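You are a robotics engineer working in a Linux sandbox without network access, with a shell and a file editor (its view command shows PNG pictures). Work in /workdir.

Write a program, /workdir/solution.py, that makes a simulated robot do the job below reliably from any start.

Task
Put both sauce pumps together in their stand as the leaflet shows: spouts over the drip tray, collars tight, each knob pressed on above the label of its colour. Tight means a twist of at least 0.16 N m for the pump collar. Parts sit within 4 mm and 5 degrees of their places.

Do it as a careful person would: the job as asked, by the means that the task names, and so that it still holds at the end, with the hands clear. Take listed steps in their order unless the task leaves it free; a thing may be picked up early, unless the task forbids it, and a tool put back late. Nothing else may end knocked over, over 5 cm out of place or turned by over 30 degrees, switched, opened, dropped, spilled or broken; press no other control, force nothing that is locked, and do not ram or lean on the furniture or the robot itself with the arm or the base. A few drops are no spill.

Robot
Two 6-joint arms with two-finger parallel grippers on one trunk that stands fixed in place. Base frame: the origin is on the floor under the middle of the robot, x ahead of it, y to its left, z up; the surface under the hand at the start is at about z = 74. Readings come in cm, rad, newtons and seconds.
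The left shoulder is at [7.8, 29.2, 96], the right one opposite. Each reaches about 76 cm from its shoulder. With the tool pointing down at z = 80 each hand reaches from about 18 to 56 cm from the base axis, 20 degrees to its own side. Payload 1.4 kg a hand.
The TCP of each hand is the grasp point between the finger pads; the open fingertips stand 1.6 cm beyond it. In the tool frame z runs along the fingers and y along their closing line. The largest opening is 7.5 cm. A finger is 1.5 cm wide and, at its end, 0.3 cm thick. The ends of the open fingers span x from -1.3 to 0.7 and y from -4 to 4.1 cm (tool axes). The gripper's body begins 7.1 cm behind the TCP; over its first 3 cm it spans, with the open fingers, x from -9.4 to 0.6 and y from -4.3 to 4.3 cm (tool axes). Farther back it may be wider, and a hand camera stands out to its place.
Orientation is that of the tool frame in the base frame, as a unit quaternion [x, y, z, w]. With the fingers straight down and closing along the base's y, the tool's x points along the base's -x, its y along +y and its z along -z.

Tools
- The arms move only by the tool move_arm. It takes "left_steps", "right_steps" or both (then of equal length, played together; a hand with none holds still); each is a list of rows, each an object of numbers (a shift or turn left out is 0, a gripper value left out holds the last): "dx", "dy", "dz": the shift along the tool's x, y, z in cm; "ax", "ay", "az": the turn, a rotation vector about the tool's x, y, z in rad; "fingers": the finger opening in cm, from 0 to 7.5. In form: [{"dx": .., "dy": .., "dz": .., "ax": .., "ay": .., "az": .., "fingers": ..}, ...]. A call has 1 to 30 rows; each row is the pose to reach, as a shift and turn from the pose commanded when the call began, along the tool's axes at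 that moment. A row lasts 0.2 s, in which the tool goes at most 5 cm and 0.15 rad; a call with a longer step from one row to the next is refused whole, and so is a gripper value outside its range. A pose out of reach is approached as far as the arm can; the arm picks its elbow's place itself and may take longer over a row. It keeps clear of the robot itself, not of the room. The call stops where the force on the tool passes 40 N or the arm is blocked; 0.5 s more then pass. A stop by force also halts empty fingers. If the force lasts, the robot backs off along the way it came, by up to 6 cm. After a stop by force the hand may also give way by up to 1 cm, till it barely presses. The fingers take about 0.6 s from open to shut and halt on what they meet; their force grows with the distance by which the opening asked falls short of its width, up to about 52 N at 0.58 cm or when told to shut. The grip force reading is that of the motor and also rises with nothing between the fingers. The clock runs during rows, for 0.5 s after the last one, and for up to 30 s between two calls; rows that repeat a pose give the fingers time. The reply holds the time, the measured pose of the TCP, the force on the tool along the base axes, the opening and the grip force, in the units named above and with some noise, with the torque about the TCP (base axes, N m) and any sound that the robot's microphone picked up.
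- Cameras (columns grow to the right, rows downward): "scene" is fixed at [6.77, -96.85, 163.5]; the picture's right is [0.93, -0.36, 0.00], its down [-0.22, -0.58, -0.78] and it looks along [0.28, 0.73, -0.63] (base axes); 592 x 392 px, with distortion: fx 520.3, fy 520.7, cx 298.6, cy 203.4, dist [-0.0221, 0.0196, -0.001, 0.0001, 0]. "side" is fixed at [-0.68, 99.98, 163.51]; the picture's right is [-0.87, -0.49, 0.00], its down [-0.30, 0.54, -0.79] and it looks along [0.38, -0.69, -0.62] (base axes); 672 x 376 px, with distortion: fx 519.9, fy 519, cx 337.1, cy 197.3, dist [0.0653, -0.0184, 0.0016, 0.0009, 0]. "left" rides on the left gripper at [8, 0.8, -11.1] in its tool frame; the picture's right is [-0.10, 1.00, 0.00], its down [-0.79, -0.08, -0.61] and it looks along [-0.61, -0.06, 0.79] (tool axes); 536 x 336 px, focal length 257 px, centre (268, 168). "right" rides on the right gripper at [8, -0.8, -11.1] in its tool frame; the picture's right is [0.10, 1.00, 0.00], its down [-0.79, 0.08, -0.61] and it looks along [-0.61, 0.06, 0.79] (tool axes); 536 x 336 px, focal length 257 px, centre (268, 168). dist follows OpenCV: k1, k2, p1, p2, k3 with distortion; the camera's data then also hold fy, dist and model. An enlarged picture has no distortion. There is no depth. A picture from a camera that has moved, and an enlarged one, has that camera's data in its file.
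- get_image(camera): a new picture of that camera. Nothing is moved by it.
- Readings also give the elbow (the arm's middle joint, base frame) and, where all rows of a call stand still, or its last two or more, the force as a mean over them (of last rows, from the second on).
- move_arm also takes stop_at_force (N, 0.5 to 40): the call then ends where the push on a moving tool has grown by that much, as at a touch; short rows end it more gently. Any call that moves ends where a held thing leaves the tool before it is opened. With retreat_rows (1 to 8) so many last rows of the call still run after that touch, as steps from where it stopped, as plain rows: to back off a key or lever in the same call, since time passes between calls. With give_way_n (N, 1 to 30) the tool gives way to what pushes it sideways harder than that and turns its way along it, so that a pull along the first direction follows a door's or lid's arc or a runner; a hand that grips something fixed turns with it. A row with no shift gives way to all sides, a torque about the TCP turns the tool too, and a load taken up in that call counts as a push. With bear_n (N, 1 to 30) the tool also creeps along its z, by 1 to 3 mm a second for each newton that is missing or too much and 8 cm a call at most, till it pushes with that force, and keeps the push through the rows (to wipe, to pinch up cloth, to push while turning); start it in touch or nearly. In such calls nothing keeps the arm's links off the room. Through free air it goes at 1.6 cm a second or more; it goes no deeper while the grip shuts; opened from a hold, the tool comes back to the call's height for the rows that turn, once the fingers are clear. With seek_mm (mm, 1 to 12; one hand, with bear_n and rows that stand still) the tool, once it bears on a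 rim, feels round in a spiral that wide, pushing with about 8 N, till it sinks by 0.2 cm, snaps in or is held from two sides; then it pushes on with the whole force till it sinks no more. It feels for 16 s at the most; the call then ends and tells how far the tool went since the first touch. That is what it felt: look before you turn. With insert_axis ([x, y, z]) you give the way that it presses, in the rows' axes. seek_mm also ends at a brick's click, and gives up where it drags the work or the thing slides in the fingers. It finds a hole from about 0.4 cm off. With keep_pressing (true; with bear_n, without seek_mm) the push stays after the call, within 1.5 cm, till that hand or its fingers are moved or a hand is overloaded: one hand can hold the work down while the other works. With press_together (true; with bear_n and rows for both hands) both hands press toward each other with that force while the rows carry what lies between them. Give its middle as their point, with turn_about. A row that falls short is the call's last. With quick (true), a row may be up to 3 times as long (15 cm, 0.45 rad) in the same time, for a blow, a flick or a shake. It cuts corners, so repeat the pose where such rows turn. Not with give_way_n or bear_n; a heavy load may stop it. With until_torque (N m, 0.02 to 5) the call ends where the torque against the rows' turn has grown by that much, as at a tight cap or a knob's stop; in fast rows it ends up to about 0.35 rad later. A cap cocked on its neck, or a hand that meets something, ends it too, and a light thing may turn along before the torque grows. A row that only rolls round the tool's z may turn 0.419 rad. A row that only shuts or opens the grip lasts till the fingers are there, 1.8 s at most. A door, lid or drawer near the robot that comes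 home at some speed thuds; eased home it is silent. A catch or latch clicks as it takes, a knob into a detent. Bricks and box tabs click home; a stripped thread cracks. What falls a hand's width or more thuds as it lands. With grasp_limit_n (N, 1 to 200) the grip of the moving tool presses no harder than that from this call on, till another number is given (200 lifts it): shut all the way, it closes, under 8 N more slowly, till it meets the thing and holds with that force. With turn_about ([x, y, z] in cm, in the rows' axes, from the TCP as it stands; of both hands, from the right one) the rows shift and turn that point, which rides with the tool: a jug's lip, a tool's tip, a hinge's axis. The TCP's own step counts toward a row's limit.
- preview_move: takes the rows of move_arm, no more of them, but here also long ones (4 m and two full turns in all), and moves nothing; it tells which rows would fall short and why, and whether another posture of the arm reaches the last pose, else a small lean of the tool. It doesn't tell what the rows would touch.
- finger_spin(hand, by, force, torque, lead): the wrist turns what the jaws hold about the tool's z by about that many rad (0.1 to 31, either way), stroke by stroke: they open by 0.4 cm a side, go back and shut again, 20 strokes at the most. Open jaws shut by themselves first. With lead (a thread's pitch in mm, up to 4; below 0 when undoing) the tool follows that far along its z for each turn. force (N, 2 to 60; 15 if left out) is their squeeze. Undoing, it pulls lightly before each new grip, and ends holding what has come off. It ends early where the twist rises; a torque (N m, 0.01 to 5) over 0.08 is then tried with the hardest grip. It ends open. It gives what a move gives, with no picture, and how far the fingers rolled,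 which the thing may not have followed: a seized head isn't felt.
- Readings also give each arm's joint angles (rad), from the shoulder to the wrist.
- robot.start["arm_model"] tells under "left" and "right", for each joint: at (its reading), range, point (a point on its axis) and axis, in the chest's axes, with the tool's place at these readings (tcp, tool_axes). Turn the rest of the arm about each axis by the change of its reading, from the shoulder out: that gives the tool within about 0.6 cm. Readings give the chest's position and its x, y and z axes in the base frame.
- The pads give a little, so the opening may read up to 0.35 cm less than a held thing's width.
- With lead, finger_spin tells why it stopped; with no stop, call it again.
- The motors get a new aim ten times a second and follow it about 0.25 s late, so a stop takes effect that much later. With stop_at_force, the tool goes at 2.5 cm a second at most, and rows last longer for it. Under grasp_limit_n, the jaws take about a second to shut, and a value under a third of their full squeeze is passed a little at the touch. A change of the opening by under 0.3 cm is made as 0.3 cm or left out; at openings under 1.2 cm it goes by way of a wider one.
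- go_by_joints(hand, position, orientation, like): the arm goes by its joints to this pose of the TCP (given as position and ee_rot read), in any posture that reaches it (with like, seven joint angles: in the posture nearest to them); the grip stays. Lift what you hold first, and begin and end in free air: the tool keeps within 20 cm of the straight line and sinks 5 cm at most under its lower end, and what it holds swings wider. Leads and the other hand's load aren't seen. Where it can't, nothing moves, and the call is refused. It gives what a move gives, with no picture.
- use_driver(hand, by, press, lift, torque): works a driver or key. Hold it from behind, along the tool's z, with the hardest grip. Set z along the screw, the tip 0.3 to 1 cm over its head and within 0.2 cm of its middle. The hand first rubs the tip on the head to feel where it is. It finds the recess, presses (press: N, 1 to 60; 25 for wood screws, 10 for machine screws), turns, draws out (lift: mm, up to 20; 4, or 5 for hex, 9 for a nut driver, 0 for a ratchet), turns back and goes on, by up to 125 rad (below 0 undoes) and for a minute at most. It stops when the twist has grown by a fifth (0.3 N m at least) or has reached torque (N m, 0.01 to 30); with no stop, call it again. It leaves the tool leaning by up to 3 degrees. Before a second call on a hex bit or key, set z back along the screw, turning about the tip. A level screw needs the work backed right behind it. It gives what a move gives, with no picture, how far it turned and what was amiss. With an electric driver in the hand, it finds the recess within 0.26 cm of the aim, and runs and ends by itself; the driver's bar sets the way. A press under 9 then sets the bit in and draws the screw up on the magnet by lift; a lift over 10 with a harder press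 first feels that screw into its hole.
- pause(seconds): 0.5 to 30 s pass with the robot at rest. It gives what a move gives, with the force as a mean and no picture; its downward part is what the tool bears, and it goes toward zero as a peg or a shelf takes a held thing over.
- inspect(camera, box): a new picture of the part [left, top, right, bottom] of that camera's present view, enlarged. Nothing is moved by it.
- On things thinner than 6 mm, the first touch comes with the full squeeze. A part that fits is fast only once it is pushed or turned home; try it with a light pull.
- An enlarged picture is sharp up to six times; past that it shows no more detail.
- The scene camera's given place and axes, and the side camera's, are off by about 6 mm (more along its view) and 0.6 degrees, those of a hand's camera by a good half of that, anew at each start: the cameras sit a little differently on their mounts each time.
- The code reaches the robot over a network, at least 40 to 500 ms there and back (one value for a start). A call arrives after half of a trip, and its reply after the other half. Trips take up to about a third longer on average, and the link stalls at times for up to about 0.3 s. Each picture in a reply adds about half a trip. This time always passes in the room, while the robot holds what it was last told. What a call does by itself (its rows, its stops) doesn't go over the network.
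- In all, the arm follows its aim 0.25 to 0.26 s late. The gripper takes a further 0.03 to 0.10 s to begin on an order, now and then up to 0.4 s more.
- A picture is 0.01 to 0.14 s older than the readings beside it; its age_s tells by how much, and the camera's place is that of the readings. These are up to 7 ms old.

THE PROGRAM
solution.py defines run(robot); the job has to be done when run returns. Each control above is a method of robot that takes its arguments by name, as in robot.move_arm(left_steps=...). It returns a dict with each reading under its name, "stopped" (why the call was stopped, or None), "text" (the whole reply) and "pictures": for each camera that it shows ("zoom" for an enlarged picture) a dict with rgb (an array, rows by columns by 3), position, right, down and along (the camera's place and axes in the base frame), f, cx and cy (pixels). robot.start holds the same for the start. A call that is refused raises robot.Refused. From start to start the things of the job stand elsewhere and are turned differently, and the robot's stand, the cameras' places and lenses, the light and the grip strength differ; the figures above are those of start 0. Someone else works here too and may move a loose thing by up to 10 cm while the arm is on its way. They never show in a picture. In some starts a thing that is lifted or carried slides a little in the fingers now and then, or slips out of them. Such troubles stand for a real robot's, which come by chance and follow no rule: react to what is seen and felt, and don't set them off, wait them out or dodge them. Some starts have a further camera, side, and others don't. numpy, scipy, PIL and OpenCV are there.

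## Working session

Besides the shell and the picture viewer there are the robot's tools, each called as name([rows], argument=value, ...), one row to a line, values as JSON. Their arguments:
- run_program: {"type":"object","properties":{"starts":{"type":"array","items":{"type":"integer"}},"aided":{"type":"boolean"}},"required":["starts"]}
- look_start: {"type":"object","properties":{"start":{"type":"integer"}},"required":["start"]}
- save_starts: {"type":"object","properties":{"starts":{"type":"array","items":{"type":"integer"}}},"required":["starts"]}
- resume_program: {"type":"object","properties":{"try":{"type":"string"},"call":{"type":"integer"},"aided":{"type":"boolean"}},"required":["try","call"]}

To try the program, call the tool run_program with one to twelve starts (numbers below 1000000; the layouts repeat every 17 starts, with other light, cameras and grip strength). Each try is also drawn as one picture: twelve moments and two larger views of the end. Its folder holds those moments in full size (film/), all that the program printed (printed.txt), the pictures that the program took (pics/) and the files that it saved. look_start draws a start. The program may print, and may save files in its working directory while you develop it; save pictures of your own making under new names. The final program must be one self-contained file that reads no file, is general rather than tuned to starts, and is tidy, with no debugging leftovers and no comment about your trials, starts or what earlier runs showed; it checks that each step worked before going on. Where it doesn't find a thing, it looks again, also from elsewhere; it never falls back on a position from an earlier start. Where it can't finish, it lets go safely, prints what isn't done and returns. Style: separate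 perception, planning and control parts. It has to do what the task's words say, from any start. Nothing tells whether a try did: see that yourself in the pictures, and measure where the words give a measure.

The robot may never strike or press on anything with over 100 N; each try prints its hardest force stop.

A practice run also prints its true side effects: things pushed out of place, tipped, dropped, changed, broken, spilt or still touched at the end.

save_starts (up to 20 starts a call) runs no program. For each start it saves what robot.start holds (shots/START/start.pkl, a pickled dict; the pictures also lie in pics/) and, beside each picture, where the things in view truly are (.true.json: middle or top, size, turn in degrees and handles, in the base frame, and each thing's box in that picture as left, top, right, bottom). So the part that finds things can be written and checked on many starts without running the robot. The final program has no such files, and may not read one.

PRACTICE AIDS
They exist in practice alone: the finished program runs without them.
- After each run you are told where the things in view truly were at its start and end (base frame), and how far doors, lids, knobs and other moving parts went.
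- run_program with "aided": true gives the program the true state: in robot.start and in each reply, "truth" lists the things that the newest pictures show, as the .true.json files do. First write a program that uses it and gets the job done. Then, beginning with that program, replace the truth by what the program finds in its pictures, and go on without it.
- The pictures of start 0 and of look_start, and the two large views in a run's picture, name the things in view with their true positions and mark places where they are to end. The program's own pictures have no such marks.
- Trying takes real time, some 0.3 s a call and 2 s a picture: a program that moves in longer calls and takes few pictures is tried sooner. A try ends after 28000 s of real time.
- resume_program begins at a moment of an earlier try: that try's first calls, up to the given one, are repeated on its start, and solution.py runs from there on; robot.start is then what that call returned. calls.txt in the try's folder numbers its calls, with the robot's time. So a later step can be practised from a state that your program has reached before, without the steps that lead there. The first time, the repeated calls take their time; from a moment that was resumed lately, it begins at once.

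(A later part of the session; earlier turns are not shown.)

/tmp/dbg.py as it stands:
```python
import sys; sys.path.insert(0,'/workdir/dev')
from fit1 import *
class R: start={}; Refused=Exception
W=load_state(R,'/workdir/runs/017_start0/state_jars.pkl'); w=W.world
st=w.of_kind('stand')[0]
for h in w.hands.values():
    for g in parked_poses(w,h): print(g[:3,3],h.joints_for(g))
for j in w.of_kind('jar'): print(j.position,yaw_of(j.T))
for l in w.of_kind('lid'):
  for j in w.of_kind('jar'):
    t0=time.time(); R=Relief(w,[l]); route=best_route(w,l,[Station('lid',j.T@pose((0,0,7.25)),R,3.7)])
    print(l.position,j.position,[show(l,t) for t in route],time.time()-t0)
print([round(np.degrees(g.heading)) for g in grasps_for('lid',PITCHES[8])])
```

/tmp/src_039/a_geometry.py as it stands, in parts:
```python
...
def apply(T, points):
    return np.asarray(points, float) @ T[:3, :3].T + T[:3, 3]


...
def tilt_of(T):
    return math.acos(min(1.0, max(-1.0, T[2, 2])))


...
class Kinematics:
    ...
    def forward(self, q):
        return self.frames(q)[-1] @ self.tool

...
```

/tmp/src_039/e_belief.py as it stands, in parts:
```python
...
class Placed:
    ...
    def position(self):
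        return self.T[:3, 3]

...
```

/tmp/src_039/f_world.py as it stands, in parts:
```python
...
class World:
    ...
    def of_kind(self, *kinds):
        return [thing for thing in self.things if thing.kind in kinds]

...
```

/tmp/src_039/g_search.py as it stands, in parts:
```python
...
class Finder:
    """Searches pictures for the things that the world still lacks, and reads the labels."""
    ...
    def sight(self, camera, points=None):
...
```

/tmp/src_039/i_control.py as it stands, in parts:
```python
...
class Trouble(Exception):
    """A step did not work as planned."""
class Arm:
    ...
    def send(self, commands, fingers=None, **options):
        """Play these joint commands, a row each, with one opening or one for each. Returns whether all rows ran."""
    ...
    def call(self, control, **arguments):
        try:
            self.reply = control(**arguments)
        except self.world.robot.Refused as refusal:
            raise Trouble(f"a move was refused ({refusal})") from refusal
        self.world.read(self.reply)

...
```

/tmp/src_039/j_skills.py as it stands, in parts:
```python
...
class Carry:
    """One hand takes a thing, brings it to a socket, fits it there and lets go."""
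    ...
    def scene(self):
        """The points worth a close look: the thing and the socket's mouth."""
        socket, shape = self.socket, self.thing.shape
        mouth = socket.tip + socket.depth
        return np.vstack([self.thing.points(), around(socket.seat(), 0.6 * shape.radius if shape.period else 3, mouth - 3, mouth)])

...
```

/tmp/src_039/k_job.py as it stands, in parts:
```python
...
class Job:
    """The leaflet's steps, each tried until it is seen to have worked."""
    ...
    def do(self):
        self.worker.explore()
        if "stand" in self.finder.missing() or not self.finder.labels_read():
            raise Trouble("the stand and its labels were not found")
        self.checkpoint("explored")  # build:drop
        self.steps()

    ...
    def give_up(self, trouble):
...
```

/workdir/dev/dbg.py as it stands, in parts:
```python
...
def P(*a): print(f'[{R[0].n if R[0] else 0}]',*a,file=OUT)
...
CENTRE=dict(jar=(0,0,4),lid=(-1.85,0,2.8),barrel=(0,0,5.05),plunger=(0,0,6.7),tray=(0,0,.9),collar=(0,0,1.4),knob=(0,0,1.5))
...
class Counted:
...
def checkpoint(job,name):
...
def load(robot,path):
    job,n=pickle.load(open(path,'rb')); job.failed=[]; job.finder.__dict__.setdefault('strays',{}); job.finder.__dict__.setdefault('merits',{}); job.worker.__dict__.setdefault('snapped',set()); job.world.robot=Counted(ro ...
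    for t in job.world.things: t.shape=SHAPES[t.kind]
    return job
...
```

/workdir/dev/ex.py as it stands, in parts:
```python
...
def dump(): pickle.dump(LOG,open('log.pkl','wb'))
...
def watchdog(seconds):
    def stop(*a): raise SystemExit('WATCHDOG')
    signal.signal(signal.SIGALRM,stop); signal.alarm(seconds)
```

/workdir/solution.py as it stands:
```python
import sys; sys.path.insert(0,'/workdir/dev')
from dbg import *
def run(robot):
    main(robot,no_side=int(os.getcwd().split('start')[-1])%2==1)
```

```bash
cd /workdir; cat src/d_vision.py; sed -n 130,241p src/e_belief.py; python3 - <<'E'
import json,glob
f=sorted(glob.glob('runs/039_start108/pics/*'))
print(len(f),f[:6])
E
```

```text
from b_shapes import *  # build:drop

# ---------------------------------------------------------------- perception: pictures and edges

DIRECTIONS = 8


class Picture:
    """An undistorted picture with its lens, and the edges in it."""

    def __init__(self, data):
        self.rgb = np.asarray(data["rgb"])
        self.f = float(data["f"])
        self.centre = np.array([data["cx"] - 0.5, data["cy"] - 0.5])
        self.size = np.array(self.rgb.shape[1::-1])
        u, _, vt = np.linalg.svd(np.column_stack([data["right"], data["down"], data["along"]]))
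        self.stated = pose(data["position"], u @ vt)
        self.smooth = cv2.GaussianBlur(self.rgb.astype(np.float32), (0, 0), 0.8)
        dx, dy = (cv2.Sobel(self.smooth, cv2.CV_32F, *order, scale=1 / 8) for order in ((1, 0), (0, 1)))
        self.tensor = [(a * b).mean(2) for a, b in ((dx, dx), (dx, dy), (dy, dy))]
        self.grain = 0.6 + 1.5 * float(np.sqrt(np.percentile((self.tensor[0] + self.tensor[2])[::3, ::3], 30)))
        self.maps = {}

    def pixels(self, local):
        return self.centre + self.f * local[..., :2] / np.maximum(local[..., 2:], 1e-3)

    def inside(self, pixels, border=2):
        return np.all((pixels > border) & (pixels < self.size - 1 - border), axis=-1)

    def strength(self, slope):
        """Edge slope on a scale from 0 to 1, so that faint edges count nearly as much as strong ones."""
        return slope ** 2 / (slope ** 2 + (2 * self.grain) ** 2)

    def edge_map(self, spread):
        """For each direction, how much each pixel lies on an edge across it, less what is usual nearby."""
        if spread not in self.maps:
            if 0 not in self.maps:
                self.maps[0] = self.thin_edges()
            layers = self.maps[0]
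            if spread:
                near = cv2.getStructuringElement(cv2.MORPH_ELLIPSE, (2 * spread - 1,) * 2)
                layers = [cv2.GaussianBlur(cv2.dilate(layer, near), (0, 0), 0.7 * spread) for layer in layers]
                layers = [layer - 0.7 * cv2.blur(layer, (8 * spread + 13,) * 2) for layer in layers]
            self.maps[spread] = np.array(layers)
        return self.maps[spread]

    def thin_edges(self):
        xx, xy, yy = self.tensor
        angle = 0.5 * np.arctan2(2 * xy, xx - yy)
        slope = np.sqrt(np.hypot(xx - yy, 2 * xy))
        u, v = np.meshgrid(*(np.arange(n, dtype=np.float32) for n in self.size))
        du, dv = np.cos(angle), np.sin(angle)
        crest = slope >= np.maximum(*(cv2.remap(slope, u + s * du, v + s * dv, cv2.INTER_LINEAR) for s in (-1, 1)))
        value = cv2.dilate(crest.astype(np.float32), np.ones((2, 2), np.uint8)) * self.strength(slope)
        return np.array([value * np.clip(3 * np.cos(2 * angle - 2 * k * math.pi / DIRECTIONS) - 1.8, 0, 1)
                         for k in range(DIRECTIONS)], np.float32)

    def edge_score(self, pixels, normals, spread):
        """The edge map's value at these pixels; 0 outside the picture."""
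        direction = np.rint(np.arctan2(normals[..., 1], normals[..., 0]) * DIRECTIONS / math.pi).astype(int) % DIRECTIONS
        u, v = (np.rint(pixels[..., k]).astype(int) for k in (0, 1))
        ok = (u >= 0) & (u < self.size[0]) & (v >= 0) & (v < self.size[1])
        return self.edge_map(spread)[direction, v * ok, u * ok] * ok

    def nearest_edges(self, pixels, normals, room, reach):
        """How far along each normal, within its room, the likeliest edge lies, and how strong it is."""
        steps = np.arange(-math.ceil(2 * reach) - 2, math.ceil(2 * reach) + 2.1, 0.5)
        along = np.stack([-normals[:, 1], normals[:, 0]], 1)
        profile = 0
        for side in (-1.2, 0, 1.2):
            at = ((pixels + side * along)[:, None] + steps[:, None] * normals[:, None]).astype(np.float32)
            profile = profile + cv2.remap(self.smooth, at[..., 0], at[..., 1], cv2.INTER_LINEAR,
                                          borderMode=cv2.BORDER_REPLICATE) / 3
        slope = np.sqrt(((profile[:, 3:] - profile[:, :-3]) ** 2).mean(2)) / 1.5
        before, here, after = slope[:, :-2], slope[:, 1:-1], slope[:, 2:]
        offset = (steps[1:-4] + 0.75) + 0.25 * (after - before) / np.maximum(2 * here - before - after, 1e-6)
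        allowed = (offset > -room[:, :1]) & (offset < room[:, 1:])
        strength = self.strength(here) * ((here >= before) & (here > after) & allowed)
        best = np.argmax(strength * here ** 0.25 * np.exp(-0.5 * np.minimum((offset / reach) ** 2, 50)), axis=1)
        rows = np.arange(len(best))
        strength = strength[rows, best]
        return np.where(strength > 0, offset[rows, best], 0), strength


class Outline:
    """The edges of one thing that a camera can see."""

    def __init__(self, picture, camera, shape, place, blockers=(), spacing=3.0):
        self.picture = picture
        eye = apply(inverse(place), camera[:3, 3])
        self.points, self.tangents, self.runs, self.spacing = shape.outline(eye)
        self.project(inverse(camera) @ place)
        self.all_runs = len(self.points)
        self.index = np.arange(len(self.points))
        self.keep(picture.inside(self.pixels) & (self.local[:, 2] > 2) & (self.length > 0.15))
        cells = np.column_stack([self.runs, np.floor(self.pixels / spacing)]).astype(np.int64) @ [1 << 24, 1 << 12, 1]
        self.keep(np.sort(np.unique(cells, return_index=True)[1]))
        self.keep(~shape.hides(eye, self.points))
        self.unblocked = len(self.points)
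        for other, where in blockers:
            if len(self.points):
                into = inverse(where)
                self.keep(~other.hides(apply(into, camera[:3, 3]), apply(into @ place, self.points)))
        self.gaps = self.gaps_to_neighbours(spacing)

    def gaps_to_neighbours(self, least):
        """Pixels to the next edge that runs alongside, against and with each normal."""
        (u, v), (nu, nv) = self.pixels.T.astype(np.float32), self.normals.T.astype(np.float32)
        du, dv = u - u[:, None], v - v[:, None]
        parallel = nu * nu[:, None] + nv * nv[:, None]
        alongside = (np.abs(parallel) > 0.8) & (self.runs != self.runs[:, None])
        parallel = np.where(alongside, parallel, 1)
        across = (du * nu + dv * nv) / parallel
        span = np.maximum(least, 0.6 * self.spacing * self.length * self.picture.f / self.local[:, 2])
        alongside &= np.abs((dv * nu[:, None] - du * nv[:, None]) / parallel) < span
        alongside &= np.abs(across) > 0.4
        return np.column_stack([np.where(alongside & (s * across > 0), s * across, 99).min(1, initial=99) for s in (-1, 1)])

    def match(self, reach):
        """Offsets to the picture's edges, their strength, and the doubt from edges too close to tell apart."""
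        offset, strength = self.picture.nearest_edges(self.pixels, self.normals, np.maximum(0.55 * self.gaps, 1.0), reach)
        crowding = self.gaps.min(1)
        return offset, strength, np.where(crowding < 4, 0.5 * np.minimum(crowding, 4.5 - crowding), 0)

    def __len__(self):
        return len(self.points)

    def keep(self, which):
        for name in ("points", "tangents", "runs", "spacing", "local", "pixels", "normals", "length", "index"):
            setattr(self, name, getattr(self, name)[which])

    def project(self, into_camera):
        self.local = apply(into_camera, self.points)
        self.pixels = self.picture.pixels(self.local)
        t = self.tangents @ into_camera[:3, :3].T
        along = t[:, :2] - self.local[:, :2] * t[:, 2:] / np.maximum(self.local[:, 2:], 1e-3)
        self.length = np.hypot(along[:, 0], along[:, 1])
        self.normals = np.stack([-along[:, 1], along[:, 0]], 1) / np.maximum(self.length, 1e-9)[:, None]

    def motion(self, camera):
        """Pixels moved (points, 2, 6) per twist of the thing, given about the base frame's origin."""
        x, y, z = self.local.T
        lens = np.stack([np.stack([1 / z, 0 * z, -x / z ** 2], 1), np.stack([0 * z, 1 / z, -y / z ** 2], 1)], 1)
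        shift = self.picture.f * lens @ camera[:3, :3].T
        return np.concatenate([shift, cross(apply(camera, self.local)[:, None], shift)], 2)
    SPREADS = (16, 8, 4, 2, 1)

    def __init__(self, belief, views, things, blockers):
        self.belief, self.views, self.blockers = belief, views, blockers
        self.things = list(things)
        self.prior = belief.save()
        self.change = np.zeros(len(belief.cov))
        self.trace()
        self.met, self.support, self.surprise, self.score = {}, {}, 0.0, 0.0

    def trace(self):
        around = [(b, b.shape, b.T) for b in self.blockers]
        traced = {(camera, t): Outline(picture, camera.T, t.shape, t.T, [(s, T) for b, s, T in around if b is not t])
                  for camera, picture in self.views.items() for t in self.things}
        self.outlines = {key: outline for key, outline in traced.items() if len(outline) >= 6}

    def move_to(self, change):
        self.change = change
        self.belief.restore(self.prior, change)
        for (camera, thing), outline in self.outlines.items():
            outline.project(inverse(camera.T) @ thing.T)

    def samples(self, root):
        """For each view: its picture, and some edge points with their normals and their motion along root."""
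        for camera, picture in self.views.items():
            parts = [(o.pixels, o.normals, o.motion(camera.T) @ ((thing.twist() - camera.twist()) @ root))
                     for (seen_by, thing), o in self.outlines.items() if seen_by is camera]
            if parts:
                pixels, normals, motion = map(np.concatenate, zip(*parts))
                chosen = np.sort(self.belief.random.permutation(len(pixels))[:220 if len(self.views) == 1 else 130])
                yield picture, pixels[chosen], normals[chosen], motion[chosen].reshape(-1, root.shape[1])

    def search(self, widest):
        """Try many poses within the prior, from coarse to fine, and move to the best."""
        values, vectors = np.linalg.eigh(self.prior[1])
        root = vectors[:, values > 1e-12] * np.sqrt(values[values > 1e-12])
        samples = list(self.samples(root))
        motion = np.vstack([sample[-1] for sample in samples])
        _, sizes, modes = np.linalg.svd(motion / math.sqrt(len(motion) / 2), full_matrices=False)
        count = min(8, int((sizes > 0.7).sum()))
        if count == 0:
            return 0.0
        sizes, modes = sizes[:count], modes[:count]
        here = modes @ np.linalg.lstsq(root, self.change, rcond=None)[0]
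        best, width = np.zeros((1, count)), np.minimum(1.5, widest / sizes)
        for spread in [s for s in self.SPREADS if s <= max(1, min(widest, sizes[0]) / 2)] + [1]:
            tries = best[self.belief.random.integers(len(best), size=900)]
            tries = np.vstack([best, tries + width * self.belief.random.normal(size=tries.shape)])
            score = -0.25 * ((tries + here) ** 2).sum(1)
            for picture, pixels, normals, motion in samples:
                moved = pixels + (tries @ (modes @ motion.T)).reshape(len(tries), -1, 2)
                score += 40 * min(1.0, len(pixels) / 120) ** 0.5 * picture.edge_score(moved, normals, spread).mean(1)
            best = self.distinct(tries[np.argsort(-score)[:80]], sizes / spread)
            width = np.minimum(0.7, 0.6 * spread / sizes)
        self.move_to(self.change + root @ modes.T @ best[0])
        return float(np.linalg.norm(best[0] * sizes))

    @staticmethod
    def distinct(ranked, scale, most=6):
        kept = [ranked[0]]
        for candidate in ranked[1:]:
            if len(kept) < most and np.linalg.norm((np.array(kept) - candidate) * scale, axis=1).min() > 1.0:
                kept.append(candidate)
        return np.array(kept)

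    def step(self, reach):
        """One robust Gauss-Newton step towards the nearest edges."""
        n = len(self.change)
        information, pull = np.zeros((n, n)), np.zeros(n)
        for (camera, thing), outline in self.outlines.items():
            offset, strength, doubt = outline.match(reach)
            scale, twist = outline.picture.f / outline.local[:, 2], thing.twist() - camera.twist()
            tolerance = np.maximum(0.7 * reach, 1.5 * self.MODEL_ERROR * scale)
            trust = strength / (1 + (offset / tolerance) ** 2) ** 2
            company = np.bincount(outline.runs, trust)[outline.runs]
            weight = trust / (0.3 + company * (0.04 + doubt ** 2 + (self.MODEL_ERROR * scale) ** 2))
            rows = np.einsum("ni,nij->nj", outline.normals, outline.motion(camera.T))
            information += twist.T @ ((rows.T * weight) @ rows) @ twist
            pull += twist.T @ (rows.T @ (weight * offset))
            self.met[camera, thing] = float(np.mean(strength * (np.abs(offset) < np.maximum(1.2, 0.05 * scale))))
        cov = self.prior[1]
        blend_in = np.linalg.inv(np.eye(n) + information @ cov)
        dual = blend_in @ (pull + information @ self.change)
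        self.move_to(cov @ dual)
        self.surprise = math.sqrt(max(0.0, dual @ self.change))
        self.posterior = (cov @ blend_in + blend_in.T @ cov) / 2

    def share_met(self, things):
        """What share of these things' edges the pictures bear out."""
        keys = [key for key in self.met if key[1] in things]
        return float(np.average([self.met[key] for key in keys], weights=[len(self.outlines[key]) ** 0.7 for key in keys]))

    def run(self, widest=200.0):
        for _ in range(2):
            moved = self.search(widest) if self.outlines else 0
            if moved > 3:
                self.trace()
            if moved < 10:
                break
            widest = 0.25 * moved + 2
        if self.outlines:
            for reach in (3.0, 2.0, 1.5, 1.2, 1.2):
                self.step(reach)
            self.support = {thing: self.share_met([thing]) for _, thing in self.met}
            self.score = self.share_met(self.things)
        return self

    def accept(self):
        self.belief.cov = self.posterior

    def reject(self):
        self.belief.restore(self.prior)
1836 ['runs/039_start108/pics/000_left.json', 'runs/039_start108/pics/000_left.png', 'runs/039_start108/pics/000_right.json', 'runs/039_start108/pics/000_right.png', 'runs/039_start108/pics/000_scene.json', 'runs/039_start108/pics/000_scene.png']
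```

```bash
cd /workdir; python3 - <<'E'
import json
t=json.load(open(sorted(__import__('glob').glob('shots/0/pics/*scene.true.json'))[0]))
print(json.dumps(t if isinstance(t,list) else t)[:900])
E
cat > dev/drops.py <<'E'
"""practice only: let things fall on purpose, to try the recovery"""
from dbg import *
class D: left=None; rates={}; rng=None; job=None; count=0; dumps=0; cheat=True; done=set()
def truth_of(kind,near=None):
    return [x for x in R[0].truth or () if x['name'].endswith(kind) and any(k in x['name'] for k in('pump','sauce','drip'))]
_attach=Carry.attach
def attach(s):
    _attach(s); D.left=None
    if D.rng.random()<D.rates.get(s.thing.kind,0):
        D.left=D.rng.uniform(4,12+np.linalg.norm((s.placing-s.hand.T)[:3,3])+(10 if s.thing.kind in('barrel','plunger') else 3))
        D.rates[s.thing.kind]*=.75
Carry.attach=attach
_go=Arm.go
def go(s,commands,fingers=None):
    c=D.job and D.job.carry
    if D.left is None or c is None or c.thing.carrier is not s.hand or sys._getframe(1).f_code.co_name not in('travel',): 
        return _go(s,commands,fingers)
    p=np.array([s.kinematics.forward(q)[:3,3] for q in commands]); along=4+np.concatenate([[0],np.cumsum(np.linalg.norm(np.diff(p,axis=0),axis=1))])
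    k=min(int(np.searchsorted(along,D.left)),len(commands)-1); D.left=None
    commands=list(commands[:k+2])+[commands[min(k+1,len(commands)-1)]]*2
    s.send(commands,[None]*k+[min(7.5,s.hand.opening+1.0)]*(len(commands)-k))
    D.count+=1; P('DROP',c.thing.kind,c.thing.position.round(1)); s.call(s.world.robot.pause,seconds=2); s.world.robot.get_image(camera='scene')
    raise Trouble('dropped')
Arm.go=go
_insert=Carry.insert
def insert(s): D.left=None; _insert(s)
Carry.insert=insert
def stray_truth(w,stray):
    c=truth_of(stray.kind); known=[apply(t.T,CENTRE[t.kind]) for t in w.of_kind(stray.kind)]
    c=[x for x in c if all(np.linalg.norm(p-x['centre'])>2 for p in known)]
    return c[0] if c else None
_poses=Finder.stray_poses
def stray_poses(s,sight,stray):
    found=_poses(s,sight,stray); w=s.world; x=stray_truth(w,stray)
    if x is not None: D.seen[stray]=x
    x=D.seen.get(stray)
    if D.dumps<70:
        D.dumps+=1; r,g=w.robot,w.ground; w.robot=w.ground=None; p=sight.picture
        for t in w.things: t.shape=None
        pickle.dump((w,sight.camera.name,(cv2.imencode('.png',p.rgb)[1],p.f,p.centre,p.stated),stray.kind,s.strays[stray][-1],x,D.count),open(f'stray_{R[0].n:04d}.pkl','wb'))
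        w.robot,w.ground=r,g
        for t in w.things: t.shape=SHAPES[t.kind]
    return [(a,T) for a,T in found if not D.cheat or x is not None and np.linalg.norm(apply(T,CENTRE[stray.kind])-x['centre'])<3.5]
Finder.stray_poses=stray_poses; D.seen={}
_trace=Finder.trace
def trace(s,sight,stray):
    _trace(s,sight,stray)
    if stray not in s.strays:
        t=s.world.things[-1]; x=D.seen.get(stray)
        P('NOW',t.kind,apply(t.T,CENTRE[t.kind]).round(1),'tilt %.0f'%np.degrees(tilt_of(t.T)),x and (x['centre'],x.get('tilt')))
Finder.trace=trace
def chaos(robot,rates,seed,no_side=False,screw=False,limit=1500):
    watchdog(limit); D.rates=dict(rates); D.rng=np.random.default_rng(seed)
    if no_side: robot.start['pictures'].pop('side',None)
    job=D.job=Job(Counted(robot))
    if not screw: job.tighten=lambda side:True; job.check=lambda side:True
    _recover=job.recover
    def recover(t):
        _recover(t)
        if 'dropped' in str(t): job.checkpoint('dropped')
    job.recover=recover
    try:
        job.do(); print('DONE',R[0].n,round(time.time()-T0),'drops',D.count)
    except Trouble as e:
        for t in job.finder.strays: x=D.seen.get(t); P('LOST',t.kind,x and (x['centre'],x.get('tilt')))
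        P(traceback.format_exc()); job.checkpoint('failed'); job.give_up(e); print('drops',D.count)
    except SystemExit as e: print('EXIT',e,R[0].n)
E
cat > dev/stub_drops.py <<'E'
import sys; sys.path.insert(0,'/workdir/dev')
from drops import *
def run(robot):
    n=int(os.getcwd().split('start')[-1])
    rates=[dict(tray=.5,jar=.8,lid=.9,barrel=.9,plunger=.9,collar=.9,knob=.9),dict(barrel=.9,plunger=.95,collar=.9,knob=.9),dict(plunger=.95,collar=.9,knob=.9),dict(lid=.9,collar=.9,knob=.9)][n%4]
    chaos(robot,rates,n,no_side=n%3==1)
E
cp dev/stub_drops.py solution.py; sed -n 1,12p dev/ex.py | head -5; grep -n "def watchdog" -A6 dev/ex.py
```

```text
{"time_s": 0.0, "things": [{"name": "sauce jar", "centre": [51.1, 17.2, 78.0], "size": [9.0, 11.0, 8.0], "yaw": -96.0, "tilt": 0, "foot_top_z": [74.0, 82.0], "box": [285, 140, 323, 184]}, {"name": "pump lid", "centre": [58.8, 34.0, 76.8], "size": [9.4, 15.1, 5.7], "yaw": -5.0, "tilt": 0, "foot_top_z": [74.0, 79.7], "box": [300, 123, 321, 143]}, {"name": "pump barrel", "centre": [38.3, 44.0, 79.0], "size": [3.4, 3.2, 10.1], "yaw": -165.0, "tilt": 0, "foot_top_z": [74.0, 84.1], "box": [224, 106, 237, 135]}, {"name": "pump plunger", "centre": [40.5, 31.2, 81.1], "size": [1.9, 1.9, 13.4], "yaw": -90.0, "tilt": 0, "foot_top_z": [74.4, 87.8], "box": [247, 115, 252, 148]}, {"name": "sauce jar", "centre": [50.1, -18.0, 78.0], "size": [9.0, 11.0, 8.0], "yaw": -85.0, "tilt": 0, "foot_top_z": [74.0, 82.0], "box": [321, 213, 380, 272]}, {"name": "pump lid", "centre": [69.8, -31.9, 76.8], "size": [9.
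import sys,pickle,time; sys.path.insert(0,'/workdir/src')
from a_geometry import *
np.set_printoptions(precision=2,suppress=True,linewidth=200)
class XArm:
    def __init__(s,robot,h):
51:def watchdog(seconds):
52-    def stop(*a): raise SystemExit('WATCHDOG')
53-    signal.signal(signal.SIGALRM,stop); signal.alarm(seconds)
```

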